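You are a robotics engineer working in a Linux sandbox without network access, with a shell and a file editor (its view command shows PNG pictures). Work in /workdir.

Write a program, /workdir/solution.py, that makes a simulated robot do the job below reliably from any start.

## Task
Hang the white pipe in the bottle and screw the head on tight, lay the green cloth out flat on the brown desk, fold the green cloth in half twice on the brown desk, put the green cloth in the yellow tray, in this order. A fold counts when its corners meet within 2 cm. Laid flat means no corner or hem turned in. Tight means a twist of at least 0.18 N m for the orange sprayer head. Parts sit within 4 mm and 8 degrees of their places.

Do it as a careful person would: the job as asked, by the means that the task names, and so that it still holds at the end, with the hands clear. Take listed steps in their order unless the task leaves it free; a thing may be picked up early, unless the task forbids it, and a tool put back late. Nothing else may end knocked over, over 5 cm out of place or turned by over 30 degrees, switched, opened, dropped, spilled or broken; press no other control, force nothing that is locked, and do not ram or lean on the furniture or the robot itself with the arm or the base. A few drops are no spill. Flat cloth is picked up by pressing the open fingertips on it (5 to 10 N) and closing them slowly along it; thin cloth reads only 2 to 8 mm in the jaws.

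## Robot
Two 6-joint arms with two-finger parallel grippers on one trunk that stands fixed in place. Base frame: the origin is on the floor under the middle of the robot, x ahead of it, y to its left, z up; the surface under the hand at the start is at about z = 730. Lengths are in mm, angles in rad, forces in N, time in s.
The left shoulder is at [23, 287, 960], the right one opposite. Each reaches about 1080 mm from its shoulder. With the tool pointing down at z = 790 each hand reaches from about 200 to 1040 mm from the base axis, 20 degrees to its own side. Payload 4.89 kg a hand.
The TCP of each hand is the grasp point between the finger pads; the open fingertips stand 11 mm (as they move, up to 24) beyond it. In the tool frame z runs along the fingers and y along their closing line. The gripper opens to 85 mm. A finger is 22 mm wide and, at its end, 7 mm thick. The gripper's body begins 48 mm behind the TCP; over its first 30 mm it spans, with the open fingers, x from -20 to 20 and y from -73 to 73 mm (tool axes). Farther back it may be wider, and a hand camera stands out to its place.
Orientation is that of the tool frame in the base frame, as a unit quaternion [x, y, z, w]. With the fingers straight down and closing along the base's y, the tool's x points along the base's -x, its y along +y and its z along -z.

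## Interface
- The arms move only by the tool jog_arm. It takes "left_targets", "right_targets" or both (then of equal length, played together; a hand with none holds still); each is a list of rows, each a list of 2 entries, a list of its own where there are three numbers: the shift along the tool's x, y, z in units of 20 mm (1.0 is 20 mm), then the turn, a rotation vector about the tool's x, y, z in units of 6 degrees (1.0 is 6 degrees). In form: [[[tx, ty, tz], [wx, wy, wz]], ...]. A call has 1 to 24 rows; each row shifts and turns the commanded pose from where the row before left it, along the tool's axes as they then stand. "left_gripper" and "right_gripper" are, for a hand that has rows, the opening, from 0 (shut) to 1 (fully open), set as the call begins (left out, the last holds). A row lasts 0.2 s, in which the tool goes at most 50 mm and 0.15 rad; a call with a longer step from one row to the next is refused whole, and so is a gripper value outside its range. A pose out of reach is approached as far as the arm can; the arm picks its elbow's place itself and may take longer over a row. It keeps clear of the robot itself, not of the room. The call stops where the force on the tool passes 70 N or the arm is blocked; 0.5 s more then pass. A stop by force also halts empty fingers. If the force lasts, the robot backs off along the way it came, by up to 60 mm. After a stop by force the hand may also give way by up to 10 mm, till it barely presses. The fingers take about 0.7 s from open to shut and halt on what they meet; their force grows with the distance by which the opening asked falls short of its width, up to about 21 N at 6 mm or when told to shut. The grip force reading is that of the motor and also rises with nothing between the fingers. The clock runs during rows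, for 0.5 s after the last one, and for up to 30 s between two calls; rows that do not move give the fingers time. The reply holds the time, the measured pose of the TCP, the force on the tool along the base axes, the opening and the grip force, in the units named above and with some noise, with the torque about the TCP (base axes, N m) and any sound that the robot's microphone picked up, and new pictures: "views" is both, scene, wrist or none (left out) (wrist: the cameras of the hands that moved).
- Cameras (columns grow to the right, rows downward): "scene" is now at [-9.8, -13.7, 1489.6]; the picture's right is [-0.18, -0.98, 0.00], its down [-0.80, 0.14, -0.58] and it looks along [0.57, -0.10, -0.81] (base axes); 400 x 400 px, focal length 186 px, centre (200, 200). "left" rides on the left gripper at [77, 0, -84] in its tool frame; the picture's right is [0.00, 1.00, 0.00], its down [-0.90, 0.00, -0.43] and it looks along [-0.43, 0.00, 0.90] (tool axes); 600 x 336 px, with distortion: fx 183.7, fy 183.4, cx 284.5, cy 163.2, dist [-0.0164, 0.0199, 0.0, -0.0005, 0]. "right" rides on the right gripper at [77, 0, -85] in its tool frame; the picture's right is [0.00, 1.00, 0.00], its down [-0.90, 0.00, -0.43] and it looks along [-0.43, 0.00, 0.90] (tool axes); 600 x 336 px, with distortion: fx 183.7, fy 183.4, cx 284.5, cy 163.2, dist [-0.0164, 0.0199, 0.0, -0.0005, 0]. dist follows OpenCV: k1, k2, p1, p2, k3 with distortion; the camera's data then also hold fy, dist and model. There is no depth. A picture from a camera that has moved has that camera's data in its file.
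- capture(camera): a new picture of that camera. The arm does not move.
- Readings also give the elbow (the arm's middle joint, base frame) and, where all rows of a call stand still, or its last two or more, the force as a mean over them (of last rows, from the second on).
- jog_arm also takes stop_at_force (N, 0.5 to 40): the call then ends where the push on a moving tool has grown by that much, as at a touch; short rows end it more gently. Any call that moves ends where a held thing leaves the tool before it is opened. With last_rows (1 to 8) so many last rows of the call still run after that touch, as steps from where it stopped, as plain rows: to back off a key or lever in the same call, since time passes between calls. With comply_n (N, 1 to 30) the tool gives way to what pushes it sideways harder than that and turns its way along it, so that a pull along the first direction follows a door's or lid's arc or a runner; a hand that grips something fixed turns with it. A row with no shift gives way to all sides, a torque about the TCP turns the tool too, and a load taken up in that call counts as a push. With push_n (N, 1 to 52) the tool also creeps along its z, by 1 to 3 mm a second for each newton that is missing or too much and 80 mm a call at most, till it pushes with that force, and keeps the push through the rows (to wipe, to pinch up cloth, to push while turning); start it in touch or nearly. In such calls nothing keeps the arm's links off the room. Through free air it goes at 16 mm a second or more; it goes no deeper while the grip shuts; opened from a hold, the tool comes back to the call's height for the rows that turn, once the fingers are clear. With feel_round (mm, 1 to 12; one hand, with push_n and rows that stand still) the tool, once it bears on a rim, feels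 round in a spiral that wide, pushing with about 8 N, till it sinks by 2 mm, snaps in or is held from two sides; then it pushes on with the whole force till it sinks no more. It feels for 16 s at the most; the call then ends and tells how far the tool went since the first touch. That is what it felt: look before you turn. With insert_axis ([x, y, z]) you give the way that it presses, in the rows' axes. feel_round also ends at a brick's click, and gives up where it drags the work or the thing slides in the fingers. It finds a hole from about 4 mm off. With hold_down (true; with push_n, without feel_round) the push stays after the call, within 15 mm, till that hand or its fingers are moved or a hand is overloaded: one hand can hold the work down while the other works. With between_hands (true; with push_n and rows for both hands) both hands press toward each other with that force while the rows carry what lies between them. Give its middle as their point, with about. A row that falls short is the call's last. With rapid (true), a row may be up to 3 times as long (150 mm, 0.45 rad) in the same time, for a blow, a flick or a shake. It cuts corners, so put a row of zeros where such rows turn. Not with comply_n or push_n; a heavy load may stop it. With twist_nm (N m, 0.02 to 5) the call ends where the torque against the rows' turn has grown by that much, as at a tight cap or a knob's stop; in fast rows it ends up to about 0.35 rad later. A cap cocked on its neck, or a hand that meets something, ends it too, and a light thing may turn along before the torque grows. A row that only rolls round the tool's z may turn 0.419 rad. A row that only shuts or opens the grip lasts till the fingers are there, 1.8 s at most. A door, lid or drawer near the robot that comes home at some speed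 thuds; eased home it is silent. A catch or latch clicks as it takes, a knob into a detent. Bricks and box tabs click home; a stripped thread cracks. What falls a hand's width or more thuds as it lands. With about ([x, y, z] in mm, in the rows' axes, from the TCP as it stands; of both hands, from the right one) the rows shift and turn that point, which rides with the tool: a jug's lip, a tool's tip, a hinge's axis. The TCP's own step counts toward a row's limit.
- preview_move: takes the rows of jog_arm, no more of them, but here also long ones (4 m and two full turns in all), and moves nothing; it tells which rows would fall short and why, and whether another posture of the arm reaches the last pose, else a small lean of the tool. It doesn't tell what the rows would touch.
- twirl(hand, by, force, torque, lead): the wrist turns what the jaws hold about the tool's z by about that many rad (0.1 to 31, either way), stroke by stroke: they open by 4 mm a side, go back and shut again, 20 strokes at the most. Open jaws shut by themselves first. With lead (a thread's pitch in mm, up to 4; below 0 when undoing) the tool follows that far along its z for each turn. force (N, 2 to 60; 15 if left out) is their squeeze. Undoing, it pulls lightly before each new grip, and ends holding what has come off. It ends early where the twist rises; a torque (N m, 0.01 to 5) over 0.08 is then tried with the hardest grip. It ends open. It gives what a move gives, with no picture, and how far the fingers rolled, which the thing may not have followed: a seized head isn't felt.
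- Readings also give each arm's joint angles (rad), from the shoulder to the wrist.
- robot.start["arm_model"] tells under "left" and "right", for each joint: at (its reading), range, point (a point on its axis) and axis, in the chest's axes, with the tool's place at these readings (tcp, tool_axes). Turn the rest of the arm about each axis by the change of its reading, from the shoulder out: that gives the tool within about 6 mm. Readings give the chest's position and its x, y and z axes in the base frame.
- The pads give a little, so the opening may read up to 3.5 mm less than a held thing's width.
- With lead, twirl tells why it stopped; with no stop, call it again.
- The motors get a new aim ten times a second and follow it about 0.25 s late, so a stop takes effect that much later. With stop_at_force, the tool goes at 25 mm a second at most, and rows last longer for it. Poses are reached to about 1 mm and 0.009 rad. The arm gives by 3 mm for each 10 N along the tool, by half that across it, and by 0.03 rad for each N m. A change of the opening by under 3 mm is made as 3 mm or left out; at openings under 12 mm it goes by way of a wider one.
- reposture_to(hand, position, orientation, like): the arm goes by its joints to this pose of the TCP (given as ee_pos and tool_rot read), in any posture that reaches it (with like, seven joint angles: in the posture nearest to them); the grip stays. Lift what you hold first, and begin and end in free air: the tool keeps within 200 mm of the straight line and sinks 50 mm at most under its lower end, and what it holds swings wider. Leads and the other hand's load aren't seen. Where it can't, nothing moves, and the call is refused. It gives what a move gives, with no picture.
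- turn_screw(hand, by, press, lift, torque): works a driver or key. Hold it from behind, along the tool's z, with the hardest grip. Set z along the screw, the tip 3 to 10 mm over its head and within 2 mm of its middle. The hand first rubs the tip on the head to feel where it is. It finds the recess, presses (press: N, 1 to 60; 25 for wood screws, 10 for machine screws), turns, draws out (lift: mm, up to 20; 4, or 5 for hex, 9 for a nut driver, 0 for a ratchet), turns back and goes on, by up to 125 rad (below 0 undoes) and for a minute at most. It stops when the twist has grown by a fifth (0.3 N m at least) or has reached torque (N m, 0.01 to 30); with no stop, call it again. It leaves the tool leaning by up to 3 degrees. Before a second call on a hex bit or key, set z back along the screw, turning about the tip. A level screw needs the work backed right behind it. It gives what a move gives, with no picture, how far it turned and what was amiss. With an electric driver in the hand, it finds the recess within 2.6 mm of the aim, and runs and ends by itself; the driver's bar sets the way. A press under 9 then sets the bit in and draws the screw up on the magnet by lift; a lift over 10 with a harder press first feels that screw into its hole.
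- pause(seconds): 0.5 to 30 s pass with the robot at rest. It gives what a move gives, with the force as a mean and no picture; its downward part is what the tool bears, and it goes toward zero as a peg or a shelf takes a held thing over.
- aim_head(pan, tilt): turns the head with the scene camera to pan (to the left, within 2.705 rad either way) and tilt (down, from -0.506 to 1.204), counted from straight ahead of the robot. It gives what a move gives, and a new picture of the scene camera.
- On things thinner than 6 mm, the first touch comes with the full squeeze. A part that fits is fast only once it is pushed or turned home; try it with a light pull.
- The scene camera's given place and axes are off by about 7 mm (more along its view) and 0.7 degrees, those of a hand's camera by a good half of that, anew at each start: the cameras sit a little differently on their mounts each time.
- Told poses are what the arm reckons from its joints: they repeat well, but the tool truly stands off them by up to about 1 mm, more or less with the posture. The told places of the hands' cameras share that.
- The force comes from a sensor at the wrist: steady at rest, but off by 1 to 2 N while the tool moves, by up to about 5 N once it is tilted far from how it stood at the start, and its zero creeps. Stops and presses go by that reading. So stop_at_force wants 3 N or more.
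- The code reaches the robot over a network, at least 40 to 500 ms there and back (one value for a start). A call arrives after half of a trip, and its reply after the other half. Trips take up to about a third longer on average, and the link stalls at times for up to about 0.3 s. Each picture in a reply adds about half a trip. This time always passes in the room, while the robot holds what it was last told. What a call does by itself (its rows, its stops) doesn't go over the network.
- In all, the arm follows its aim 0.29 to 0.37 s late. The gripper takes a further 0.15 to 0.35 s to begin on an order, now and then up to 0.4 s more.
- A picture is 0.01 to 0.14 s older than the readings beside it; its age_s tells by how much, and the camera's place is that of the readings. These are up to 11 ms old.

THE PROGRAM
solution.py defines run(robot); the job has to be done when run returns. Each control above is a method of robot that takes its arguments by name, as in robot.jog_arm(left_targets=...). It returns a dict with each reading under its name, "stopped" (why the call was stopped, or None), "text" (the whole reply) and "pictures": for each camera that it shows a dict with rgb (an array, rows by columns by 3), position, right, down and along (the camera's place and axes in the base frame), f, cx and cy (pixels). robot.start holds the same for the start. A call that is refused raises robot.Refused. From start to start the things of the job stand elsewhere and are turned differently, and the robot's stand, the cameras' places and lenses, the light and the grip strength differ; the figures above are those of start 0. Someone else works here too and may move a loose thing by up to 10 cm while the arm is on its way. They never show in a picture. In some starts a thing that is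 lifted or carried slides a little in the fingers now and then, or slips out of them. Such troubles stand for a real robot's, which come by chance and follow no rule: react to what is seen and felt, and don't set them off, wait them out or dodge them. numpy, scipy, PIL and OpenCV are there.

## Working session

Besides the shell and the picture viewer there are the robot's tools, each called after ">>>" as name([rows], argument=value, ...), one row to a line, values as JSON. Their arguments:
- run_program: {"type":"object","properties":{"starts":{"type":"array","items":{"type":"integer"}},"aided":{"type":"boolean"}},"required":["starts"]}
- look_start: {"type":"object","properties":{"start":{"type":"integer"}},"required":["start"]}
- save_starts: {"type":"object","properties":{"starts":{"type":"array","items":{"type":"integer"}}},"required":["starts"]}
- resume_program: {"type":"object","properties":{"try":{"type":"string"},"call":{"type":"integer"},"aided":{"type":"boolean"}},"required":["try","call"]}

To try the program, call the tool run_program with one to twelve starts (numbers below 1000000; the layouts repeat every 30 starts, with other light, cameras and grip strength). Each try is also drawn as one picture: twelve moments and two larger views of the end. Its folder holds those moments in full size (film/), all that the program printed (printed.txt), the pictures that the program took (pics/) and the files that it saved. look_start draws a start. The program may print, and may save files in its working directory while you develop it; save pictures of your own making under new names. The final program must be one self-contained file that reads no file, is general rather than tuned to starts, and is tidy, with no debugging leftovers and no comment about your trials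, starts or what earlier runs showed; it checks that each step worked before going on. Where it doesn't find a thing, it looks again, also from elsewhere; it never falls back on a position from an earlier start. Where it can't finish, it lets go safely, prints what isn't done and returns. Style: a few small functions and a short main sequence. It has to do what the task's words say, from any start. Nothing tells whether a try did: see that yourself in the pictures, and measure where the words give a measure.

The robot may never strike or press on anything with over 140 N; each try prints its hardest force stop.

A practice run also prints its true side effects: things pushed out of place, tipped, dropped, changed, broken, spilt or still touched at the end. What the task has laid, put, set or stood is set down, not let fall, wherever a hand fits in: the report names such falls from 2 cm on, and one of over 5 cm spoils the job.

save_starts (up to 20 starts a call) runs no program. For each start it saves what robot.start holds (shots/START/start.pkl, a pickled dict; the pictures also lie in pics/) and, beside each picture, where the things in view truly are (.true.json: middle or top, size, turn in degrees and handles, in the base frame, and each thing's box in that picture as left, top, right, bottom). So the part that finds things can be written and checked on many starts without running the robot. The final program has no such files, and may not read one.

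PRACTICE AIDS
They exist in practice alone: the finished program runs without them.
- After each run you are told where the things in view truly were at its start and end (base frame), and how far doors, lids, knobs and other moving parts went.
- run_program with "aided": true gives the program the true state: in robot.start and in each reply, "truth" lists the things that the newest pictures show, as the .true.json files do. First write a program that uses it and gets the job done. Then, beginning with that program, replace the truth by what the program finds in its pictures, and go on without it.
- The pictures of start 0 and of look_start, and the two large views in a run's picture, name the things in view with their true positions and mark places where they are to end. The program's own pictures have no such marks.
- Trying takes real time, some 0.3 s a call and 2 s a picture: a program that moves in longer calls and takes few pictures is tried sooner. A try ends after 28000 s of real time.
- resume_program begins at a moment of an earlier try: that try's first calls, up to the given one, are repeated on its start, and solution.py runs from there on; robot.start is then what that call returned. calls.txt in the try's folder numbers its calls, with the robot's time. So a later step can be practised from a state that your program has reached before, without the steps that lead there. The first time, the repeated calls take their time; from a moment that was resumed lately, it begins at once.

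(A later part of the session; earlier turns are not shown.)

```bash
cd /workdir/dev; cat f/d_cloth.py
```

```text
# ---- Handling the cloth

BENCH = at([530, 170], DESK)


def survey(rig, around, height, hand="left"):
    eye = at(np.clip(around[:2], [300, -60], [760, 650]), DESK + height)
    return Cloth(rig.look_from(hand, eye), around)


def find_cloth(rig):
    """The cloth, looked for from one place over the desk after another."""
    rig.park("right")
    for offset in (0, 0), (150, 200), (200, -150), (-150, 200), (-150, -150):
        try:
            cloth = survey(rig, BENCH + at(offset, 0), 440)
        except Trouble:
            continue
        if dist(cloth.middle, BENCH + at(offset, 0)) > 90 or cloth.area < 30000:
            return survey(rig, cloth.middle, 280 if cloth.area < 30000 else 440)
        return cloth
    raise Trouble("the cloth is nowhere to be seen")


def desk_edge(rig):
    """The y of the desk's left edge, as seen from straight above it."""
    y = BENCH[1] + 330
    for x in 2 * [520, 440, 600]:
        seen = find_edge(rig.look_from("left", np.array([x, y, DESK + 300])), [x, y])
        if seen is not None and abs(seen - y) < 20:
            return seen
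        y = y if seen is None else seen
    raise Trouble("the desk's left edge is nowhere to be seen")


def touch_down(rig, spots, opening):
    """Sets the fingertips down at {hand: (point, rotation)}."""
    rig.travel({h: [(at(rig.place(h), max(rig.place(h)[2], 860)), None), (at(p, 860), R), (at(p, TOUCH + 22), R)]
                for h, (p, R) in spots.items()}, grip=opening)
    for hand, (p, R) in spots.items():
        rig.go(hand, at(p, TOUCH - 12), R, step=4, stop_at_force=4)


def drag(rig, spots, by):
    """Slides the cloth along the desk under the shut fingers."""
    touch_down(rig, spots, 0)
    rig.shift(spots, by, step=12, push_n=4)
    rig.shift(spots, 90 * UP)


def press(rig, spots):
    touch_down(rig, spots, 0)
    rig.shift(spots, -3 * UP)
    rig.shift(spots, 60 * UP)


def holding(rig, hands):
    return all(0.4 < rig.width(h) < 20 for h in hands)


def pinch(rig, spots):
    """Pinches up the cloth at {hand: (point, rotation)}; tells whether each hand holds it."""
    touch_down(rig, spots, 50)
    rig.jog({h: [STILL] * 5 for h in spots}, 0, push_n=7)
    rig.shift(spots, 7 * UP, step=4, grip=0)
    log('! p' + ','.join('%.1f' % rig.width(h) for h in spots))  #dbg
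    return holding(rig, spots)


def pinch_corner(rig, hand, corner, k, prefer=np.pi):
    """Pinches a corner with the jaws closing across its side k."""
    along, inward = corner.sides[k], corner.sides[1 - k]
    return pinch(rig, {hand: (corner.place + 16 * along + 20 * inward, across(inward, prefer))})


def hold_up(rig, turns, middle, span):
    """Lifts the cloth with both hands to `middle` and pulls it taut along y, by `span` at most; tells the span."""
    left, right = map(rig.place, HANDS)
    half, centre, swing = min(dist(left, right), span) * 0.47, (left + right) / 2, bearing(left - right)
    routes = {}
    for hand in HANDS:
        raised = centre + (middle - centre) * [0, 0.4, 0.7]
        routes[hand] = [(raised + SIDE[hand] * half * way(swing), None)]
        poses = glide(hand, (at(raised, middle[2]), rig.pose(hand)[1]), (middle, turns[hand]), 3)
        for s, (p, R) in zip((1 / 3, 2 / 3, 1), poses):
            routes[hand].append((p + SIDE[hand] * half * way(swing + s * wrap(np.pi / 2 - swing)), R))
    rig.travel(routes, step=25)
    if not rig.travel({h: [(middle + SIDE[h] * span / 2 * Y, None)] for h in HANDS}, step=3, stop_at_force=3):
        span = dist(*map(rig.place, HANDS)) - 6
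        rig.travel({h: [(middle + SIDE[h] * span / 2 * Y, None)] for h in HANDS})
    return span


def fling(rig, turns, span, length, ahead, end):
    """Holds the cloth up and swings it down along x, so that it lands stretched out behind the hands at `end`."""
    swing = np.array([(-145, 0, 0), (140, 0, -50), (105, 0, -105), (80, 0, -110), (40, 0, -30)])
    swing = swing * [ahead * min(1, length / 220 + 0.1), 0, (length - 5) / 295]
    run = swing[:, 0].sum() * X + 30 * ahead * X
    span = hold_up(rig, turns, at(end - run, TOUCH + length + 30), span)
    ends = {h: at(rig.place(h) + run, TOUCH + 4) for h in HANDS}
    rig.jog({h: [[(step @ rig.pose(h)[1] / 20).tolist(), [0, 0, 0]] for step in swing] for h in HANDS}, rapid=True)
    rig.travel({h: [(p - 8 * ahead * X + 5 * UP, None), (p, None)] for h, p in ends.items()}, step=15)
    log('! S%d' % span)  #dbg
    return span


def clamp(rig, hem, inward, edge, heading):
    """Scoops up a hem that droops over the desk's edge and shuts the left jaws on it; tells their width."""
    p = at(hem + inward * (edge + 14.5 + 10 * abs(inward[0]) - hem[1]) / inward[1], DESK + 7)
    R = tool_down(heading, -1.25 * inward)
    rig.go("left", p - 50 * inward + 100 * UP, R, grip=56)
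    rig.settle("left", p - 50 * inward, R)
    if not rig.go("left", p, R, step=6, stop_at_force=5):
        p = rig.place("left") - 4 * inward
        log('! bumped')  #dbg
    log('! s', droop(edge))  #dbg
    rig.go("left", p + 30 * UP, R, step=6, stop_at_force=8)
    log('! >', droop(edge))  #dbg
    return rig.grip("left", 0, 3)


def unclamp(rig):
    rig.travel({"left": [(rig.place("left") + 9 * UP, None)] * 2}, grip=24)
    rig.withdraw("left", 50, step=15)


# ---- Laying it flat

def facing(corner, k=0):
    """1 or -1, by the way round from a corner's side k to its other side."""
    return np.sign(np.cross(corner.sides[k], corner.sides[1 - k])[2])


def take_tip(rig, cloth):
    """Draws out the cloth's far left tip and pinches it; tells the way into the cloth and how that corner faces."""
    tip, inward = cloth.tip(unit([0.7, 1, 0]))
    for depth, reach in (6, 75), (13, 60):
        drag(rig, {"left": (tip + depth * inward, across(inward))}, -reach * inward)
        cloth = survey(rig, tip - reach / 2 * inward, 260)
        tip, inward = cloth.tip(-inward)
        for corner in cloth.corners():
            if corner.fit > 0.55 and dist(corner.place, tip) < 30:
                log('! clean')  #dbg
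                pinch_corner(rig, "left", corner, 1)
                return unit(sum(corner.sides)), facing(corner)
        log('! unclean')  #dbg
    pinch(rig, {"left": (tip + 16 * inward, across(inward))})
    return inward, 0


def trail(rig, R):
    """Lets the cloth hang from the left hand and draws it out along the desk."""
    rig.park("right")
    path = [(-120, 430), (-100, 380), (60, 275), (190, 140), (265, 40)]
    route = [(at(BENCH + [-20, y, 0], TOUCH + z), R) for y, z in path]
    rig.travel({"left": [(at(rig.place("left"), 900), None)] + route}, step=28)


def next_corner(corners, held, face):
    """An open corner that shares a side with the held one, and that side; None if there is none."""
    for corner in corners:
        for k in (0, 1):
            straight = corner.sides[k] @ unit(held - corner.place) > (0.7 if facing(corner) == -face else 0.9)
            if corner.fit > 0.55 and straight and dist(held, corner.place) < SIDES[k] + 5:
                return corner, k


def far_hem(cloth, corners):
    """A place on a straight hem near one of the corners, else on the cloth's right tip: (place, along, inward, face)."""
    best, spot = 15, None
    for corner in corners:
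        for k in (0, 1):
            along, inward = corner.sides[k], corner.sides[1 - k]
            u, v = ((cloth.points - corner.place) @ side for side in (along, inward))
            stray = [v[abs(u - s) < 4].min(initial=99) for s in (52, 70, 88)]
            if np.abs(stray).max() < best:
                best = np.abs(stray).max()
                log('! hk%d/%d' % (k, best))  #dbg
                spot = corner.place + 70 * along + (stray[1] + 15) * inward, along, inward + along / 2, facing(corner, k)
    tip, inward = cloth.tip(-Y)
    return spot or (tip + 45 * inward, normal(inward), inward, 1)


def unfurl(rig, cloth):
    """Opens the crumpled cloth; tells which way it was flung by two corners, or 0 if it did not come to that."""
    inward, face = take_tip(rig, cloth)
    R, trailed = rig.pose("left")[1], False
    for step in range(7):
        if not holding(rig, ["left"]):
            break
        if not trailed:
            trail(rig, turned(R, inward, (0, 2, -2, 0)[step // 2] * X - Y))
        trailed = not trailed
        cloth = survey(rig, BENCH - [20, 40, 0], 330 if trailed else 400, "right")
        held = at(rig.place("left"), DESK)
        corners = [c for c in cloth.corners() if c.fit > 0.5 and dist(c.place, held) > 210]
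        if next_corner(corners, held, face):
            corner, k = next_corner(corners, held, face)
            log('! B%d' % k)  #dbg
            if pinch_corner(rig, "right", corner, k):
                ahead, trailed = facing(corner, k), True
                turns = {"left": turned(R, inward, -Y - ahead * X), "right": turned(rig.pose("right")[1], corner.sides[k], Y)}
                span = fling(rig, turns, SIDES[k] + 10, SIDES[1 - k] - 15, ahead, BENCH + (20 + 190 * ahead) * X)
                if span < SIDES[k] - 25 and holding(rig, ["right"]):
                    return ahead
            rig.let_go(["right"])
        elif trailed:
            spot, along, into, ahead = far_hem(cloth, [c for c in corners if dist(c.place, held) > 280])
            log('! hem')  #dbg
            if dist(spot, held) > 210 and pinch(rig, {"right": (spot, across(along))}):
                turns = {"left": turned(R, inward, -Y), "right": turned(rig.pose("right")[1], into, Y)}
                fling(rig, turns, 380, 245, ahead, BENCH + (20 + 140 * ahead) * X)
            rig.let_go(["right"])
    return 0


def open_side(cloth):
    """The best side with both corners open: (corner for the left hand, for the right, side), or None."""
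    best, side = 0, None
    for pair in combinations([c for c in cloth.corners() if c.fit > 0.5], 2):
        a, b = sorted(pair, key=lambda corner: -corner.place[1])
        chord = unit(b.place - a.place)
        for k in (0, 1):
            straight = min(a.sides[k] @ chord, -b.sides[k] @ chord)
            score = a.fit + b.fit + straight + 0.3 * abs(chord[1])
            if (score > best and straight > 0.8 and -60 < dist(a.place, b.place) - SIDES[k] < 20
                    and a.sides[1 - k] @ b.sides[1 - k] > 0):
                best, side = score, (a, b, k)
    return side


def spread(rig, a, b, k, turn_over):
    """Takes two corners and flings the cloth out; tells which way, or 0 if a hand missed."""
    corners = dict(zip(HANDS, (a, b)))
    if not all(pinch_corner(rig, h, corners[h], k, np.pi - SIDE[h] * 0.5) for h in HANDS):
        return 0
    ahead = facing(b, k) * (-1 if turn_over else 1)
    turns = {h: turned(rig.pose(h)[1], corners[h].sides[k], -SIDE[h] * Y) for h in HANDS}
    fling(rig, turns, SIDES[k] - 34, SIDES[1 - k] - 15, ahead, BENCH + (20 + 190 * ahead) * X)
    return ahead


def tug(rig, box, back):
    """Draws the hem that landed first back a little, which pulls out a pleat."""
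    hem = box.middle + (box.depth / 2 - 20) * back
    drag(rig, {h: (hem + SIDE[h] * (box.width / 2 - 35) * box.left, tool_down(np.pi)) for h in HANDS}, 50 * back)


def lies_flat(cloth, slack):
    short, long = sorted(cloth.box()[3:])
    log('! [%dx%d g%d a%d]' % (*cloth.box()[3:], cloth.gap(), cloth.area / SIDES[0] / SIDES[1] * 100), opened())  #dbg
    return (short > SIDES[0] - 9 - slack and long > SIDES[1] - 9 - slack and cloth.gap() < 17 + slack
            and cloth.area > 0.89 * SIDES[0] * SIDES[1] - 300 * slack)


def end_turns(along):
    """The rotations with which the hands take the two ends of a line that runs towards the left hand."""
    return {h: across(normal(along), np.pi - SIDE[h] * 0.5) for h in HANDS}


def inspect_corners(rig, middle, along):
    """Each hand looks closely at one end of the spread cloth; tells where the corners lie and how open they are."""
    outward = np.array([[SIDE[h] * along, s * normal(along)] for h in HANDS for s in (1, -1)])
    ideal = middle + np.array(SIDES[::-1]) / 2 @ outward
    ends = dict(zip(HANDS, ideal.reshape(2, 2, 3).mean(1)))
    rig.travel({h: [(at(ends[h], 880), R)] for h, R in end_turns(along).items()}, grip=85)
    seen = {h: Cloth(rig.look(h), ends[h]).corners() for h in HANDS}
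    found = [next((c for c in seen[HANDS[k // 2]] if dist(c.place, p) < 35), Corner(0, p, None)) for k, p in enumerate(ideal)]
    places, fits = np.array([c.place for c in found]), np.array([c.fit for c in found])
    log('! fits', *(fits * 100).astype(int), 'sides', *[int(dist(places[a], places[b])) for a, b in ((0, 1), (2, 3), (0, 2), (1, 3))], 'true', *true_sides(places))  #dbg
    return places, fits


def smooth_corners(rig, box):
    """Presses the corners down; tells where they lie, or None if one is turned in."""
    along = box.left if box.width > box.depth else box.ahead
    places, fits = inspect_corners(rig, box.middle, along)
    if fits.min() < 0.45:
        return None
    for k in (0, 1):
        spots = {h: places[2 * n + k] + 28 * unit(box.middle - places[2 * n + k]) for n, h in enumerate(HANDS)}
        press(rig, {h: (spots[h], R) for h, R in end_turns(along).items()})
    return inspect_corners(rig, box.middle, along)[0]


def lay_flat(rig, edge):
    """Lays the cloth out flat; tells where its corners lie, those for the left hand first."""
    cloth, spreads = find_cloth(rig), 0
    for attempt in range(10):
        if cloth.tip(Y)[0][1] > edge - 85 and cloth.middle[1] > BENCH[1] + 80 or not 330 < cloth.middle[0] < 760:
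            log('! recentre')  #dbg
            drag(rig, {"left": (cloth.tip(unit(BENCH - cloth.middle))[0] / 2 + cloth.middle / 2, tool_down(np.pi))}, at(BENCH - cloth.middle, 0))
            cloth = find_cloth(rig)
        side = open_side(cloth) if cloth.area > 30000 and spreads < 3 else None
        ahead, spreads = (spread(rig, *side, spreads == 1), spreads + 1) if side else (unfurl(rig, cloth), 0)
        rig.let_go(HANDS)
        cloth = find_cloth(rig)
        if ahead and lies_flat(cloth, 22):
            tug(rig, cloth.box(), -ahead * cloth.box().ahead)
            cloth = find_cloth(rig)
        if lies_flat(cloth, 2 * attempt):
            corners = smooth_corners(rig, cloth.box())
            if corners is not None:
                return corners
            cloth = find_cloth(rig)
    raise Trouble("the cloth would not lie flat")


# ---- Folding it

STRIP, STACK = SIDES[0] / 2, SIDES[1] / 2 - 5


def fold_lengthwise(rig, corners, edge):
    """Lifts the cloth by its middle line and lays it down doubled, its left end over the desk's edge."""
    left, right = corners.reshape(2, 2, 3).mean(1)
    along, turns = unit(left - right), end_turns(left - right)
    if not pinch(rig, {"left": (left - 16 * along, turns["left"]), "right": (right + 16 * along, turns["right"])}):
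        raise Trouble("the cloth slipped from a hand")
    turns = {h: turned(R, along, Y) for h, R in turns.items()}
    y = edge + 23 - SIDES[1] / 2
    x = next(x for x in range(620, 0, -10) if reachable("right", at([x, y - 143], TOUCH), turns["right"]))
    fling(rig, turns, SIDES[1] - 32, STRIP - 15, 1, at([x, min(y - 45, 340)], DESK))
    log('! F0', pairs())  #dbg
    rig.shift(HANDS, (edge + 5 - rig.place("left")[1]) * Y, step=10)
    rig.let_go(HANDS, 35)
    rig.park("right")
    strip = survey(rig, at([x - STRIP / 2, y + 30], DESK), 300)
    box = strip.box()
    log('! F1', pairs(), '[%dx%d g%d] over%d' % (box.depth, box.width, strip.gap(), strip.tip(Y)[0][1] - edge), droop(edge))  #dbg
    if not (abs(box.depth - STRIP) < 12 and abs(box.width - SIDES[1]) < 22 and strip.gap() < 24):
        raise Trouble("the first fold came out uneven")
    return strip


def fold_across(rig, strip, edge):
    """Takes the strip's left end and lays it on the right one; tells where the four corners then lie."""
    _, ahead, left, _, _ = strip.box()
    first, last = (strip.corner_towards(s * left - ahead) for s in (1, -1))
    log('! err', *corner_errors(first, last))  #dbg
    width = clamp(rig, first + STRIP / 2 * ahead, -left, edge, bearing(-ahead))
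    log('! w%.1f' % width)  #dbg
    if not 1.6 < width < 4:
        raise Trouble("the strip's end did not come between the jaws")
    p, R = rig.pose("left")
    start = p + FINGERTIP * R[:, 2]
    end = at(start + (SIDES[1] - 9 - 2 * (start - last) @ left) * left, DESK + 14)
    log('! bite%d' % (SIDES[1] - 13 - (start - last) @ left))  #dbg
    arc = [tip_pose(start + (end - start) * (1 - np.cos(np.pi * s)) / 2 + 0.375 * dist(start, end) * np.sin(np.pi * s) * UP,
                    turn(1.9 * s * ahead) @ R) for s in np.arange(1, 13) / 12]
    rig.travel({"left": arc}, step=18)
    offs('arc', -left, ahead)  #dbg
    unclamp(rig)
    offs('F2', -left, ahead)  #dbg
    press(rig, {"left": (last + 19 * (ahead + left), across(ahead + left))})
    stack = survey(rig, last + 50 * (ahead + left), 230)
    box = stack.box()
    offs('P', -left, ahead); log('! [%dx%d g%d]' % (box.depth, box.width, stack.gap()), *['%d:%d/%d' % (c.fit * 100, (c.place - last) @ left, (c.place - last) @ ahead) for c in stack.corners()[:2]], 'K%d/%d' % ((stack.corner_towards(-left - ahead) - last) @ left, (stack.corner_towards(-left - ahead) - last) @ ahead))  #dbg
    if box.depth > STRIP + 18 or box.width > STACK:
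        raise Trouble("the second fold came out uneven")
    return stack


# ---- Putting it in the tray

def shove(rig, middle, ahead, pivot, angle, run):
    """Pushes the stack from behind its first fold: clockwise round the pivot by `angle`, then straight on."""
    R = across(normal(ahead), np.pi + angle / 2)
    start = middle - (STRIP / 2 + 23) * ahead
    touch_down(rig, {"left": (start, R)}, 80)
    start = at(start, rig.place("left")[2])
    turns = [turn(-UP * a) for a in np.linspace(0, angle, int(angle / 0.07) + 2)]
    poses = [(start, R)] + [(pivot + Q @ (start + 12 * ahead - pivot), Q @ R) for Q in turns]
    (p, R), ahead = poses[-1], turns[-1] @ ahead
    poses += [(p + s * ahead, R) for s in np.linspace(0, run, int(run / 12) + 2)[1:]]
    rig.jog({"left": to_rows(poses)}, push_n=2)
    rig.shift(["left"], 4 * UP - 8 * ahead)
    rig.shift(["left"], 60 * UP)


def corners_over_edge(rig, stack, onward, edge):
    """Turns the stack until its four corners stand out over the desk's edge; tells where, and which way it faces."""
    for _ in range(5):
        box = stack.box()
        ahead = max((box.ahead, box.left, -box.ahead, -box.left), key=lambda side: side @ onward)
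        corner = stack.corner_towards(ahead + normal(ahead))
        offs('moved', normal(ahead), -ahead); log('! over%d h%.2f' % (corner[1] - edge, bearing(ahead)), *corner_errors(corner))  #dbg
        if corner[1] > edge + 20:
            return corner, ahead
        middle = corner - STACK / 2 * normal(ahead) + (((stack.points - corner) @ ahead).min() + STRIP / 2) * ahead
        angle, pivot = wrap(bearing(ahead) - 1.05), middle - 90 * normal(ahead)
        angle *= angle > 0.2
        corner, onward = pivot + turn(-UP * angle) @ (corner - pivot), turn(-UP * angle) @ ahead
        run = max((edge + 29 - corner[1]) / onward[1], 0)
        log('! run%d' % run)  #dbg
        shove(rig, middle, ahead, pivot, angle, run)
        stack = survey(rig, corner + run * onward - 30 * Y, 230)
    raise Trouble("the folded cloth would not slide")


def landing(tray):
    """The left hand's way down into the tray, its camera turned away from the bottle."""
    u, v = (side * np.sign(side @ (tray.neck - tray.place)) for side in (way(tray.heading), normal(way(tray.heading))))
    middle = tray.place - 32 * u - 3 * v
    for slant in sorted(np.arange(-0.5, 0.5, 0.02), key=abs):
        back, heading = turn(UP * slant) @ unit(v - u), bearing(-u - v) + slant
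        poses = [tip_pose(at(middle + s * back, FLOOR + z), tool_down(heading, -lean * back))
                 for s, z, lean in ((50, 420, 0), (128, 300, 0), (128, 192, 0), LAST())]
        rolls = [posture("left", *pose).roll for pose in poses]
        if max(np.abs(rolls)) < 3 and np.ptp(rolls) < 2:
            log('! slant%.2f V%d' % (slant, VAR()))  #dbg
            return poses
    raise Trouble("the tray is out of reach")


def take_out(rig, cloth, tray):
    """Carries the cloth from the tray back to the desk."""
    spot = min(cloth.points, key=lambda p: dist(p, tray.place + (tray.place - tray.neck) / 5))
    R = tool_down(bearing(tray.place - tray.neck))
    rig.go("left", at(spot, ABOVE), R)
    pinch(rig, {"left": (spot, R)})
    route = [at(spot, 1180), at(BENCH, 1100), at(BENCH + 120 * Y, TOUCH + 30)]
    rig.travel({"left": [(p, R) for p in route]}, step=25)
    rig.let_go(["left"])


def put_in_tray(rig, stack, tray, edge):
    corner, ahead = corners_over_edge(rig, stack, -X, edge)
    tray.look()
    tray.slide([495, -25])
    rig.go("right", [380, -400, 1200], tool_down(np.pi))
    corner, ahead = corners_over_edge(rig, survey(rig, corner - 30 * Y, 230), ahead, edge)
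    inward = -unit(ahead + normal(ahead))
    heading = bearing(normal(inward))
    width = clamp(rig, corner, inward, edge, heading)
    log('! w%.1f' % width)  #dbg
    if not 2 < width < 8:
        raise Trouble("the folded cloth did not come between the jaws")
    rise = [(at(rig.place("left") + s * inward, TOUCH + z), tool_down(heading - spin, -lean * inward))
            for s, z, lean, spin in ((20, 65, 0.6, 0), (115, 170, 0, 0.6), (155, 230, 0, 0.9), (155, 420, 0, 0.9))]
    over, *down = landing(tray)
    rig.travel({"left": rise + [over]}, step=22)
    rig.look('left'); offs('air', X, Y)  #dbg
    if not holding(rig, ["left"]):
        raise Trouble("the folded cloth slipped out")
    rig.travel({"left": down}, step=12)
    offs('down', X, Y)  #dbg
    unclamp(rig)
    rig.go("left", at(rig.place("left"), ABOVE + 20), over[1])
    cloth = survey(rig, tray.place, 350)
    offs('T', X, Y); log('! [%dx%d g%d]' % (*cloth.box()[3:], cloth.gap()))  #dbg
    if max(cloth.box()[3:]) > STRIP + 27 or cloth.gap() > 35 or dist(cloth.middle, tray.place) > 70:
        take_out(rig, cloth, tray)
        raise Trouble("the cloth did not land neatly in the tray")
    rig.park("left")
```

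```bash
cd /workdir/dev; cat f/c_bottle.py; cat f/e_main.py
```

```text
# ---- The tray

ABOVE = NECK + 100
STUB, BODY, LIP, BOTTLE = 10.8, 18.0, 14.5, 53.0


def fly(rig, p, R, grip=None):
    """Takes the right hand to a pose over the tray without touching the bottle."""
    if rig.place("right")[2] < ABOVE - 5:
        rig.go("right", at(rig.place("right"), ABOVE))
    rig.travel({"right": [(at(p, max(p[2], ABOVE)), R), (p, R)]}, grip=grip)
    rig.go("right", p, R)


def sightings(rig, find, around, least):
    """Whatever `find` makes out near a point, from one viewpoint after another."""
    for offset in 2 * [(-40, 0), (-150, 70), (50, -70), (40, 130), (-130, -70), (110, 30)]:
        eye = at(np.clip(around[:2] + offset, [300, -320], [720, 300]), DESK + 360)
        fly(rig, *camera_pose(eye, np.pi, 0.25), grip=85)
        thing = find(rig.look("right"), around)
        tell(rig, find, thing)  #dbg
        if thing.fit > least:
            yield thing
    raise Trouble("could not get at the " + find.__name__.split("_")[1])


class Tray:
    """The tray, the bottle's neck in it, and the place where the tray belongs."""

    def __init__(self, rig):
        ahead = at(640 * X, DESK)
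        patch = yellow_patch(Plan(View(rig.robot.start["pictures"]["scene"]), ahead, 560, RIM, 5.0))
        _, self.place, self.heading = next(sightings(rig, find_tray, patch.mean(0) if len(patch) else ahead, 0.6))
        self.neck = next(sightings(rig, find_bottle, self.place, 0.75)).place
        self.rig, self.home = rig, self.place

    def look(self, slid=0.0):
        """Finds the tray anew; where someone else has moved it to is where it belongs."""
        _, place, heading = next(sightings(self.rig, find_tray, self.place + slid, 0.6))
        if np.linalg.norm(slid) < 10 and dist(place, self.place) > 35:
            self.home = self.home + place - self.place
        spin = wrap(2 * (heading - self.heading)) / 2
        self.neck = place + turn(UP * spin) @ (self.neck - self.place)
        self.place, self.heading = place, heading

    def rim_grasp(self, by):
        """A place to take the rim that is clear of the bottle and in easy reach all the way."""
        def ease(grasp):
            p, R = grasp
            parts = np.array([[0, 40, -60], [0, -40, -60], [60, 0, -85]]) @ R.T
            clearance = min(dist(at(p + part, DESK), self.neck) for part in parts)
            in_reach = reachable("right", p, R) and reachable("right", p + by, R)
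            return min(clearance, 150) + 0.2 * p[1] - 0.1 * p[0] + 999 * in_reach

        sides = [(way(self.heading + k * np.pi / 2), TRAY[k % 2] / 2 - 5) for k in range(4)]
        return max(((at(self.place + half * out + s * normal(out), RIM + 7), tool_down(bearing(out) + side))
                    for out, half in sides for s in (-40, 0, 40) for side in (np.pi / 2, -np.pi / 2)), key=ease)

    def slide(self, goal=None):
        """Slides the tray by its rim to a goal, or back to where it belongs."""
        rig = self.rig
        for _ in range(6):
            by = at(self.home if goal is None else goal, DESK) - self.place
            if np.linalg.norm(by) < 20:
                return
            p, R = self.rim_grasp(by)
            fly(rig, p + 45 * UP, R, 44)
            if rig.go("right", p, R, step=8, stop_at_force=5) and abs(rig.grip("right", 0, 3) - LIP) < 4:
                rig.go("right", p + by, R, step=10)
            log('! rim', rig.width('right'), by[:2].round())  #dbg
            slid = at(rig.place("right") - p, 0)
            rig.let_go(["right"], 40)
            self.look(slid)
        raise Trouble("the tray would not slide")


# ---- The bottle

POINTING = -2.9


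def holds(rig, width):
    return abs(rig.width("right") - width) < 2.5


def look_down(rig, neck, R):
    """The bottle as the right camera sees it from straight above its last known place."""
    fly(rig, at(neck - R @ CAMERA_AT, ABOVE), R)
    bottle = find_bottle(rig.look("right"), neck)  #dbg
    tell(rig, find_bottle, bottle); return bottle  #dbg
    return find_bottle(rig.look("right"), neck)


def find_neck(rig, neck):
    """The bottle's axis, as the mean of looks from two opposite sides."""
    seen = []
    for heading in 4 * [1.0, 1.0 + np.pi]:
        bottle = look_down(rig, neck, tool_down(heading))
        seen = seen[-1:] + [bottle.place] if bottle.fit > 0.75 and dist(bottle.place, neck) < 15 else []
        if len(seen) == 2 and dist(*seen) < 10:
            return np.mean(seen, 0)
        neck = bottle.place if bottle.fit > 0.6 else neck
    raise Trouble("lost sight of the bottle")


def check_neck(rig, neck, R):
    """The bottle's axis, found anew if it has been moved."""
    return neck if dist(look_down(rig, neck, R).place, neck) < 6 else find_neck(rig, neck)


def pipe_grasp(pipe):
    out = way(pipe.heading)
    R = tool_down(pipe.heading, 0.2 * out)
    p = at(pipe.place + 15.6 * out - 13 * R[:, 2], FLOOR + 27.5)
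    return p, rolled("right", p, R, -2.95, 2.95)


def head_grasp(head):
    p = at(head.place, FLOOR + 57)
    return p, min((tool_down(head.heading + a) for a in (0, np.pi)), key=lambda R: abs(posture("right", p, R).roll))


def pick(rig, find, least, grasp, width, around):
    """Picks up the pipe or the head; tells how it lay and where the hand took it."""
    for thing in sightings(rig, find, around, least):
        p, R = grasp(thing)
        fly(rig, p - 80 * R[:, 2], R, 60)
        close = find(rig.look("right"), thing.place)
        tell(rig, find, close)  #dbg
        unmoved = dist(close.place, thing.place) < 9 and abs(wrap(close.heading - thing.heading)) < 0.2
        if not (unmoved if close.fit > least - 0.1 else thing.fit > 0.9):
            continue
        rig.settle("right", p - 40 * R[:, 2], R, width + 20)
        rig.go("right", p, R, step=5, stop_at_force=4)
        if dist(rig.place("right"), p) < 5 and abs(rig.grip("right", 0, 3) - width) < 2.5:
            rig.go("right", at(p, ABOVE), step=30)
            if holds(rig, width):
                return thing, p, R
        log('! missed', rig.width('right'))  #dbg
        rig.grip("right", width + 20)


def put_back(rig, p, R, width):
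    """Sets what the hand may still hold down where it was taken."""
    if rig.width("right") > 3:
        fly(rig, p + 40 * UP, R)
        rig.go("right", p, R, step=4, stop_at_force=4)
        rig.grip("right", width + 20)


def stand_up(rig, neck, top, down):
    """Holds the pipe upright over the neck, as the left camera confirms; tells the hand's rotation, or None."""
    leaning = tool_down(POINTING, -1.3 * way(POINTING))
    rig.go("right", at(neck, NECK + 190), tool_down(POINTING))
    for _ in range(3):
        R = turn(np.cross(leaning @ down, -UP)) @ leaning
        rig.settle("right", at(neck, NECK + 172) - R @ top, R)
        view = rig.look_from("left", at(neck + 280 * Y, 1150), np.pi / 2, 0.95)
        seen = pipe_direction(view, *rig.pose("right"), top, down)
        if seen is None or dist(seen, down) < 0.022:
            break
        down = seen
    rig.park("left")
    return None if seen is None else R


def lower_pipe(rig, neck, top, R):
    """Lowers the pipe into the bottle and lets go if its flange comes to rest on the neck; tells whether it did."""
    seated = (rig.go("right", at(neck, NECK + 42) - R @ top, R, step=5, stop_at_force=3)
              and not rig.go("right", at(neck, NECK + 6) - R @ top, R, step=2, stop_at_force=4)
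              and (rig.place("right") + R @ top)[2] < NECK + 27)
    log('! seat', (rig.place("right") + R @ top)[2] - NECK, seated)  #dbg
    if seated:
        rig.grip("right", 35)
    rig.go("right", at(rig.place("right"), NECK + (100 if seated else 190)), step=15)
    return seated


def hang_pipe(rig, tray):
    for _ in range(5):
        tray.neck = find_neck(rig, tray.neck)
        pipe, p, R = pick(rig, find_pipe, 0.72, pipe_grasp, STUB, tray.place)
        top = R.T @ (at(pipe.place + 12 * way(pipe.heading), FLOOR + 12.5) - p) * [1, 0, 1]
        down = unit(R.T @ (-way(pipe.heading) - 0.07 * UP) * [1, 0, 1])
        tray.neck = check_neck(rig, tray.neck, tool_down(POINTING))
        upright = stand_up(rig, tray.neck, top, down) if holds(rig, STUB) else None
        if upright is not None and lower_pipe(rig, tray.neck, top, upright):
            return
        put_back(rig, p, R, STUB)
    raise Trouble("the pipe would not go into the bottle")


def hold_bottle(rig, neck):
    toward = way(bearing(neck - BASE["left"]) - 0.15)
    R = tool_down(bearing(-toward), -toward)
    p = at(neck, FLOOR + 84) - 8 * R[:, 2]
    rig.go("left", p - 130 * R[:, 2] + 40 * UP, R, grip=85)
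    rig.settle("left", p - 70 * R[:, 2], R)
    rig.go("left", p, R, step=8, stop_at_force=6)
    return abs(rig.grip("left", 0, 3) - BOTTLE) < 4


def leave_bottle(rig):
    if rig.place("left")[2] < ABOVE:
        rig.grip("left", 85)
        rig.withdraw("left", 120)
        rig.park("left")


def head_height(rig):
    return rig.place("right")[2] - NECK


def set_head_on(rig, neck, R):
    """Lowers the held head onto the neck and steadies the bottle; tells whether the head reached the thread."""
    rig.settle("right", at(neck, NECK + 88), R)
    touched = not rig.go("right", at(neck, NECK + 42), R, step=4, stop_at_force=5)
    log('! touch', head_height(rig))  #dbg
    if not (touched and holds(rig, BODY) and head_height(rig) < 65 and hold_bottle(rig, neck)):
        return False
    for _ in range(3):
        if head_height(rig) < 55.7:
            return head_height(rig) > 47
        sank = not rig.jog({"right": [STILL] * 3}, push_n=12, feel_round=5)
        log('! felt', head_height(rig), sank)  #dbg
        rig.go("right", at(neck, rig.place("right")[2] - 1))
        if sank:
            return head_height(rig) < 57
    return False


def twist(rig, angle, **options):
    n = int(np.ceil(angle / 0.2))
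    return rig.jog({"right": [[[0, 0, 0], [0, 0, np.degrees(angle / n) / 6]]] * n + [STILL] * 2}, push_n=8, **options)


def regrip(rig):
    """Takes the head again half a turn back."""
    rig.shift(["right"], 2 * UP)
    rig.grip("right", 50)
    p, R = rig.pose("right")
    rig.travel({"right": [(p + 40 * UP, R @ turn(-UP * a)) for a in (0, np.pi / 2, np.pi)]})
    rig.settle("right", at(p, NECK + 68), R @ turn(-UP * np.pi))
    rig.go("right", at(p, NECK + 49), step=5, stop_at_force=5)
    rig.grip("right", 0, 3)


def tighten(rig):
    """Turns the head until the twist rises, then in small steps until it is firm; tells whether it got there."""
    rig.jog({"right": [STILL] * 3}, push_n=12)
    idle, careful = rig.now["right_torque"][2], 0
    for _ in range(45):
        room = 2.92 - posture("right", *rig.pose("right")).roll
        if room < 0.1:
            regrip(rig)
        elif careful:
            twist(rig, 0.04)
            careful -= 1
            log('! T', rig.now["right_torque"][2] - idle)  #dbg
            if rig.now["right_torque"][2] - idle > 0.3:
                return True
        elif not twist(rig, min(room, 4.2), twist_nm=0.15):
            careful = 10
    return False


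def head_top(rig, neck):
    """How high the head's top stands over the neck, by touch."""
    rig.go("right", at(neck, NECK + 90), grip=0)
    rig.go("right", at(neck, NECK + 60), step=3, stop_at_force=4)
    height = head_height(rig) - FINGERTIP
    rig.go("right", at(neck, ABOVE))
    log('! top', height)  #dbg
    return height


def screw_head(rig, tray):
    for _ in range(6):
        tray.neck = find_neck(rig, tray.neck)
        _, p, R = pick(rig, find_head, 0.62, head_grasp, BODY, tray.place)
        wound = rolled("right", at(tray.neck, ABOVE), tool_down(np.pi), -2.85, -2.85)
        tray.neck = check_neck(rig, tray.neck, wound)
        if set_head_on(rig, tray.neck, wound):
            break
        rig.go("right", at(rig.place("right"), ABOVE + 10))
        leave_bottle(rig)
        put_back(rig, p, R, BODY)
    else:
        raise Trouble("the head would not go onto the neck")
    tight = tighten(rig)
    neck = at(rig.place("right"), DESK)
    rig.shift(["right"], 2 * UP)
    rig.let_go(["right"])
    down = head_top(rig, neck) < 51
    leave_bottle(rig)
    tray.look()
    tray.neck = neck
    if not (tight and down):
        raise Trouble("the head did not come tight")


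# ---- The job

def clear_hands(rig):
    """Sets down what a hand still holds, and parks both."""
    for hand in HANDS:
        if holding(rig, [hand]):
            rig.go(hand, at(rig.place(hand), TOUCH + 10), step=10, stop_at_force=4)
        if rig.place(hand)[2] < ABOVE:
            rig.grip(hand, 50)
            rig.withdraw(hand, 50)
            rig.go(hand, at(rig.place(hand), ABOVE))
    for hand in HANDS:
        rig.park(hand)


def put_away_cloth(rig, tray):
    """Lays the cloth flat, folds it and puts it in the tray, beginning anew if a step goes wrong."""
    edge = desk_edge(rig)
    log('! edge', edge - true_edge())  #dbg
    for attempts_left in (2, 1, 0):
        try:
            corners = lay_flat(rig, edge)
            log('! |')  #dbg
            stack = fold_across(rig, fold_lengthwise(rig, corners, edge), edge)
            return put_in_tray(rig, stack, tray, edge)
        except Trouble as trouble:
            log('! AGAIN', trouble)  #dbg
            attempts_left = min(attempts_left, 1) if attempts_left == 2 else 0  #dbg
            if not attempts_left:
                raise
            clear_hands(rig)
            tray.slide([tray.place[0], -275])


def run(robot):
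    robot = Spy(robot)  #dbg
    rig = Rig(robot)
    robot.rig = rig  #dbg
    tray, step = None, "finding the tray"
    try:
        rig.park("left")
        tray = Tray(rig)
        tray.slide([np.clip(510 + (tray.place - tray.neck)[0], 485, 560), -275])
        step = "hanging the pipe"
        hang_pipe(rig, tray)
        step = "screwing the head on"
        screw_head(rig, tray)
        step = "folding the cloth and putting it in the tray"
        log('! t%d\n! /' % rig.now['t'])  #dbg
        put_away_cloth(rig, tray)
    except (Trouble, robot.Refused) as trouble:
        print(f"Not done from {step} on: {trouble}")
        log('! TROUBLE', trouble)  #dbg
    clear_hands(rig)
    try:
        if tray:
            tray.look()
            tray.slide()
    except (Trouble, robot.Refused) as trouble:
        print(f"The tray is not back in its place: {trouble}")
    clear_hands(rig)
    offs('END', X, Y); log('! t%d' % rig.now['t'])  #dbg
```

```bash
cd /workdir/dev; cat f/z_dbg.py; cat mkf.sh; cat t_tray.py; cat flib.py; cat rep.py; cat s.py; cat v.py; ls /workdir /workdir/dev
```

```text
import pickle, os, sys, time, traceback
G = {}
def things(r):
    return {x['name']: x for x in r.get('truth') or []}
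def fmt(x):
    if isinstance(x, np.ndarray): return str(np.round(x, 1).tolist())
    if isinstance(x, (float, np.floating)): return '%.2f' % x
    return str(x)
def log(*a):
    with open('log.txt', 'a') as f: print(*[fmt(x) for x in a], file=f)
def extra(r):
    return [l[:200] for l in r['text'].split('\n') if not l.startswith(('left_', 'right_', 'chest', 'head pan', 't:', 'right joints', 'left joints', 'stops so far'))]
def truth_line(r):
    T = things(r); out = []
    for k in ('small bottle', 'suction pipe', 'orange sprayer head', 'yellow tray'):
        if k in T: out.append('%s %s y%d t%d' % (k.split()[-1], [int(v) for v in T[k]['centre']], T[k]['yaw'], T[k]['tilt']))
    c = T.get('green cloth')
    if c: out.append('cloth %s %.2f top %d' % ([[int(v) for v in p] for p in c['own_corners']], c['lies_open'], c['top_z']))
    return out
class Spy:
    def __init__(s, robot):
        s.r = robot; s.start = robot.start; s.Refused = robot.Refused; s.n = 0; s.seen = {}; s.last = robot.start; s.truth = things(robot.start); G['spy'] = s
    def __getattr__(s, name):
        def call(**kw):
            r = getattr(s.r, name)(**kw); s.n += 1
            f = sys._getframe(1); who = []
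            while f is not None:
                if f.f_code.co_filename.endswith('solution.py') and f.f_code.co_name not in ('jog', 'travel', 'go', 'shift', 'run', 'look', 'look_from', 'main', '<listcomp>', '<dictcomp>', '<genexpr>'): who.append(f.f_code.co_name)
                f = f.f_back
            who = '<'.join(who[:3])
            s.truth.update(things(r))
            if name == 'capture':
                cam = kw['camera']
                pickle.dump(dict(pic=r['pictures'][cam], truth=things(r), who=who, cam=cam, shift=s.rig.camera_shift[cam], now={k: v for k, v in s.last.items() if k.startswith(('left_', 'right_'))}), open('c%03d.pkl' % s.n, 'wb'))
                log('#%d' % s.n, 'capture', cam, who)
            elif 't' in r and 'left_ee_pos' in r:
                s.last = r
                hs = [h for h in HANDS if h + '_targets' in kw or kw.get('hand') == h]
                log('#%d' % s.n, 't%.0f' % r['t'], who, {k: round(v, 2) for k, v in kw.items() if not k.endswith('_targets')} or '', *['%s %s F%s Tz%.2f w%.1f g%.0f' % (h[0], r[h + '_ee_pos'], [round(v) for v in r[h + '_ft_force']], r[h + '_torque'][2], r[h + '_width'], r[h + '_grasp_force']) for h in hs], *extra(r))
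            else: log('#%d' % s.n, name, who, r['text'][:300].replace('\n', ' | '))
            new = [l for l in truth_line(r) if s.seen.get(l.split()[0]) != l]
            for l in new: s.seen[l.split()[0]] = l
            if new: log('      =', *new)
            return r
        return call
def safe(f):
    def g(*a):
        try: return f(*a)
        except KeyError: return ''
    return g
def TK(): return np.array(G['spy'].truth['green cloth']['own_corners'], float)
@safe
def pairs():
    K = TK(); return '/'.join(str(v) for v in sorted(int(dist(K[i], K[j])) for i, j in combinations(range(4), 2))[:2])
@safe
def opened(): return 'o%d' % (100 * G['spy'].truth['green cloth']['lies_open'])
@safe
def true_sides(places):
    K = TK(); K = [K[np.argmin(np.linalg.norm(K - p, axis=1))] for p in places]
    return [int(dist(K[a], K[b])) for a, b in ((0, 1), (2, 3), (0, 2), (1, 3), (0, 3), (1, 2))] + ['z'] + [int(k[2] - 730) for k in K]
@safe
def corner_errors(*ps):
    K = TK(); return ['%d,%d' % tuple((p - K[np.linalg.norm(K - p, axis=1) < 40].mean(0))[:2]) if (np.linalg.norm(K - p, axis=1) < 40).any() else '?' for p in ps]
@safe
def offs(tag, f, side):
    K = TK(); m = K.mean(0); worst = max(dist(K[i], K[j]) for i, j in combinations(range(4), 2))
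    log('!', tag, 'max%d' % worst, *(['%d/%d/%d' % ((k - m) @ f, (k - m) @ side, k[2] - 730) for k in K] if tag in ('arc', 'F2', 'P', 'T') else []), 't%d' % (G['spy'].truth['green cloth']['top_z'] - 730))
ONCE = 0
@safe
def droop(edge):
    K = TK(); return ' '.join('%d/%d' % (k[1] - edge, k[2] - 730) for k in K if k[1] > edge - 60)
def true_edge():
    t = G['spy'].truth.get('brown desk'); return t['top'][1] + 600 if t else 0
@safe
def in_tray():
    T = G['spy'].truth; t = T['yellow tray']; R = turn(-UP * np.radians(t['yaw']))
    log('! in', *['%d,%d,%d' % tuple(R @ (np.array(q) - at(t['centre'], 734))) for q in T['green cloth']['corners']])
def tell(rig, find, thing):
    kind = find.__name__[5:]; T = rig.robot.truth
    t = T.get({'tray': 'yellow tray', 'pipe': 'suction pipe', 'head': 'orange sprayer head', 'bottle': 'small bottle'}[kind])
    if not t: return log('! %s%d' % (kind[0], thing.fit * 100))
    c, a = at(t['centre'], DESK), np.radians(t['yaw'])
    if kind == 'pipe': c = c + 62.5 * way(thing.heading)
    if kind == 'head': c = c + 14.5 * way(a)
    log('! %s%d/%.0f' % (kind[0], thing.fit * 100, dist(c, thing.place)))
def VAR(n=2): return int(abs(G['spy'].start['pictures']['left']['position'][0]) * 10 + G['spy'].start['right_ee_pos'][1] * 10) % n
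def LAST(): return [(-64, 30, 0.55), (-60, 42, 0.75)][VAR()]
#!/bin/bash
# mkf.sh [final | extra dev file]: builds ../solution.py
cd /workdir/dev/f
if [ "$1" = final ]; then cat a_rig.py b_see.py c_bottle.py d_cloth.py e_main.py | grep -v '#dbg' > /workdir/solution.py
else cat a_rig.py b_see.py c_bottle.py d_cloth.py e_main.py z_dbg.py $1 > /workdir/solution.py; fi
python3 -m py_compile /workdir/solution.py && wc -l /workdir/solution.py
exec(open('/workdir/dev/flib.py').read())
import os
D = []
for r in sorted(glob.glob('/workdir/runs/049_start*') + glob.glob('/workdir/runs/05*_start*')):
    last = None
    for f in sorted(glob.glob(r + '/c*.pkl'), key=lambda f: int(f.split('/c')[-1][:-4])):
        d = pickle.load(open(f, 'rb'))
        if d['who'].startswith('sightings') and not d['who'].startswith(('sightings<pick')):
            t = d['truth'].get('yellow tray') or d['truth'].get('round tray')
            if t: D.append((f, at(t.get('centre') or t['top'], DESK), np.radians(t['yaw'])))
pickle.dump(D, open('/workdir/tmp/trays.pkl', 'wb')); print(len(D))
ims = []
for f, c, a in D:
    v = load(f)[0]; th = find_tray(v, c)
    if th.fit < .6 or dist(th.place, c) > 8:
        if '051' in f and len(ims) < 20:
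            P = Plan(v, c, 200, RIM, 1.5); im = np.ascontiguousarray(np.clip(P.rgb[::-1, ::-1], 0, 255).astype(np.uint8))
            m = (smooth(tint(P.rgb, 0, 2), .7) > .8)[::-1, ::-1]
            cv2.drawContours(im, cv2.findContours(m.astype(np.uint8), cv2.RETR_EXTERNAL, cv2.CHAIN_APPROX_NONE)[0], -1, (0, 0, 255), 1)
            cv2.putText(im, '%s %d/%d' % (f[-12:-4], th.fit * 100, dist(th.place, c)), (2, 12), 0, .4, (255, 255, 255)); ims.append(im)
tile(ims, 5)
import pickle, glob, copy, sys, os, json
for _f in 'a_rig b_see c_bottle d_cloth e_main z_dbg'.split(): exec(compile(open(f'/workdir/dev/f/{_f}.py').read(), _f, 'exec'))
np.set_printoptions(precision=1, suppress=True, linewidth=170)
log = lambda *a: print(*[fmt(x) for x in a])
def load(f):
    d = pickle.load(open(f, 'rb')); h = d['cam']
    p, R = np.array(d['now'][h + '_ee_pos']), Rot.from_quat(d['now'][h + '_tool_rot']).as_matrix()
    v = View(d['pic'], R @ d['shift'])
    for part in gripper_parts(d['now'][h + '_width']): v.hide(p + part @ R.T)
    return v, p, R, d['truth'], d
def tile(ims, cols, out='/workdir/tmp/m.png'):
    ims = [np.clip(i if i.ndim == 3 else np.dstack([i] * 3), 0, 255).astype(np.uint8) for i in ims]
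    H, W = max(i.shape[0] for i in ims), max(i.shape[1] for i in ims); M = np.zeros((H * ((len(ims) + cols - 1) // cols), W * cols, 3), np.uint8)
    for k, im in enumerate(ims): M[k // cols * H:k // cols * H + im.shape[0], k % cols * W:k % cols * W + im.shape[1]] = im
    cv2.imwrite(out, M[..., ::-1])
def start_truth(s):
    T = {}
    for f in sorted(glob.glob(f'/workdir/shots/{s}/pics/*.true.json')):
        j = json.load(open(f)); T.update({x['name']: x for x in (j if isinstance(j, list) else j['things'])})
    return T
def rep(path, *pairs):
    path = '/workdir/dev/f/' + path; s = open(path).read()
    for a, b in zip(pairs[::2], pairs[1::2]):
        assert s.count(a) == 1, (s.count(a), a)
        s = s.replace(a, b)
    open(path, 'w').write(s)
#!/usr/bin/env python3
"""s.py run [b|c|a] [starts]: the '!' lines per start (b: bottle part, c: cloth part, f: from the flat cloth on)"""
import sys,glob,re
mode = sys.argv[2] if len(sys.argv) > 2 else 'a'
for r in sorted(glob.glob(f'/workdir/runs/{sys.argv[1]}_start*'), key=lambda r: int(r.split('start')[1])):
    if len(sys.argv) > 3 and r.split('start')[1] not in sys.argv[3].split(','): continue
    out=[]; n=''
    for l in open(r+'/log.txt'):
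        if l.startswith('#'): n=l.split()[0]
        if 'left the tool' in l: out.append('SLIP'+n)
        if 'out of reach' in l or 'short' in l: out.append('REACH'+n)
        if 'blocked' in l or 'its limit' in l: out.append('HIT'+n)
        if 'would meet' in l: out.append('MEET'+n)
        if 'thud' in l: out.append('THUD'+n)
        if l.startswith('!'):
            t=l[1:].strip()
            out.append(t+n if t.split()[0] in ('|','AGAIN','TROUBLE','missed','/') else t)
    s=' '.join(out).replace('.00','')
    if mode=='b': s=re.split(r' /[# ]',s)[0]
    if mode=='c': s=re.split(r' /[# ]',s)[-1] if re.search(r' /[# ]',s) else ''
    if mode=='f': s=' '.join(re.findall(r'\|.*?(?:AGAIN.*?#\d+|$)',s))
    print(r.split('start')[1]+':',s)
#!/usr/bin/env python3
"""v.py run cols who starts|- [x0 x1 y0 y1 scale] (env N = at most so many per start): raw crops of captures whose caller starts so"""
exec(open('/workdir/dev/flib.py').read())
run, cols, key = sys.argv[1], int(sys.argv[2]), sys.argv[3]; ims = []
starts = sys.argv[4].split(',') if sys.argv[4] != '-' else sorted((r.split('start')[1] for r in glob.glob(f'/workdir/runs/{run}_start*')), key=int)
x0, x1, y0, y1, sc = [float(a) for a in sys.argv[5:10]] if len(sys.argv) > 5 else (116, 452, 0, 336, 1)
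for s in starts:
    row = []
    for f in sorted(glob.glob(f'/workdir/runs/{run}_start{s}/c*.pkl'), key=lambda f: int(f.split('/c')[-1][:-4])):
        d = pickle.load(open(f, 'rb')); n = f.split('/c')[-1][:-4]
        if key != '-' and not d['who'].startswith(tuple(key.split(','))) and str(int(n)) not in key.split(','): continue
        im = np.asarray(d['pic']['rgb']).astype(np.float32); im = np.clip(im * 115 / max(np.median(im), 30), 0, 255).astype(np.uint8)
        im = cv2.resize(im[int(y0):int(y1), int(x0):int(x1)], None, fx=sc, fy=sc, interpolation=cv2.INTER_CUBIC)
        cv2.putText(im, s + '/' + n, (2, 12), 0, .4, (255, 255, 255)); row.append(im)
    N = int(os.environ.get('N', 99)); ims += row[:N] if N > 0 else row[N:]
tile(ims, cols)
/workdir:
__pycache__
dev
pics
runs
shots
solution.py
start0
tmp

/workdir/dev:
arc.py
base.py
bottle.py
bottle_old.py
chain.py
cl.py
cloth.py
cloth_old.py
core.py
cv.py
dbg.py
e1.py
e10.py
e11.py
e12.py
e13.py
e14.py
e15.py
e16.py
e17.py
e18.py
e19.py
e2.py
e20.py
e21.py
e22.py
e23.py
e24.py
e25.py
e26.py
e27.py
e28.py
e29.py
e3.py
e30.py
e31.py
e32.py
e33.py
e34.py
e35.py
e36.py
e37.py
e38.py
e4.py
e5.py
e6.py
e7.py
e8.py
e9.py
ends.py
f
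f_050
flat.py
flib.py
fold.py
ft.py
hist.py
kh.py
kin_test.py
kt.py
last.sh
lg.sh
mix.py
mk.sh
mkf.sh
mock.py
mont.py
ortho.py
parts.py
pics.sh
pre.py
raw.py
rep.py
rv.py
s.py
see.py
seq.py
sh.py
sheet.py
sq.sh
t_a.py
t_air.py
t_b.py
t_c.py
t_c2.py
t_cal.py
t_cal2.py
t_cal3.py
t_d.py
t_e.py
t_e2.py
t_f.py
t_first.py
t_flat.py
t_g.py
t_h.py
t_h2.py
t_hv.py
t_in.py
t_k.py
t_p.py
t_pil.py
t_r.py
t_s.py
t_tip.py
t_tray.py
t_u.py
t_v.py
tell.py
tlib.py
top.py
v.py
zc.py
```

```bash
cd /workdir/dev; python3 t_tray.py
```

```text
333
```

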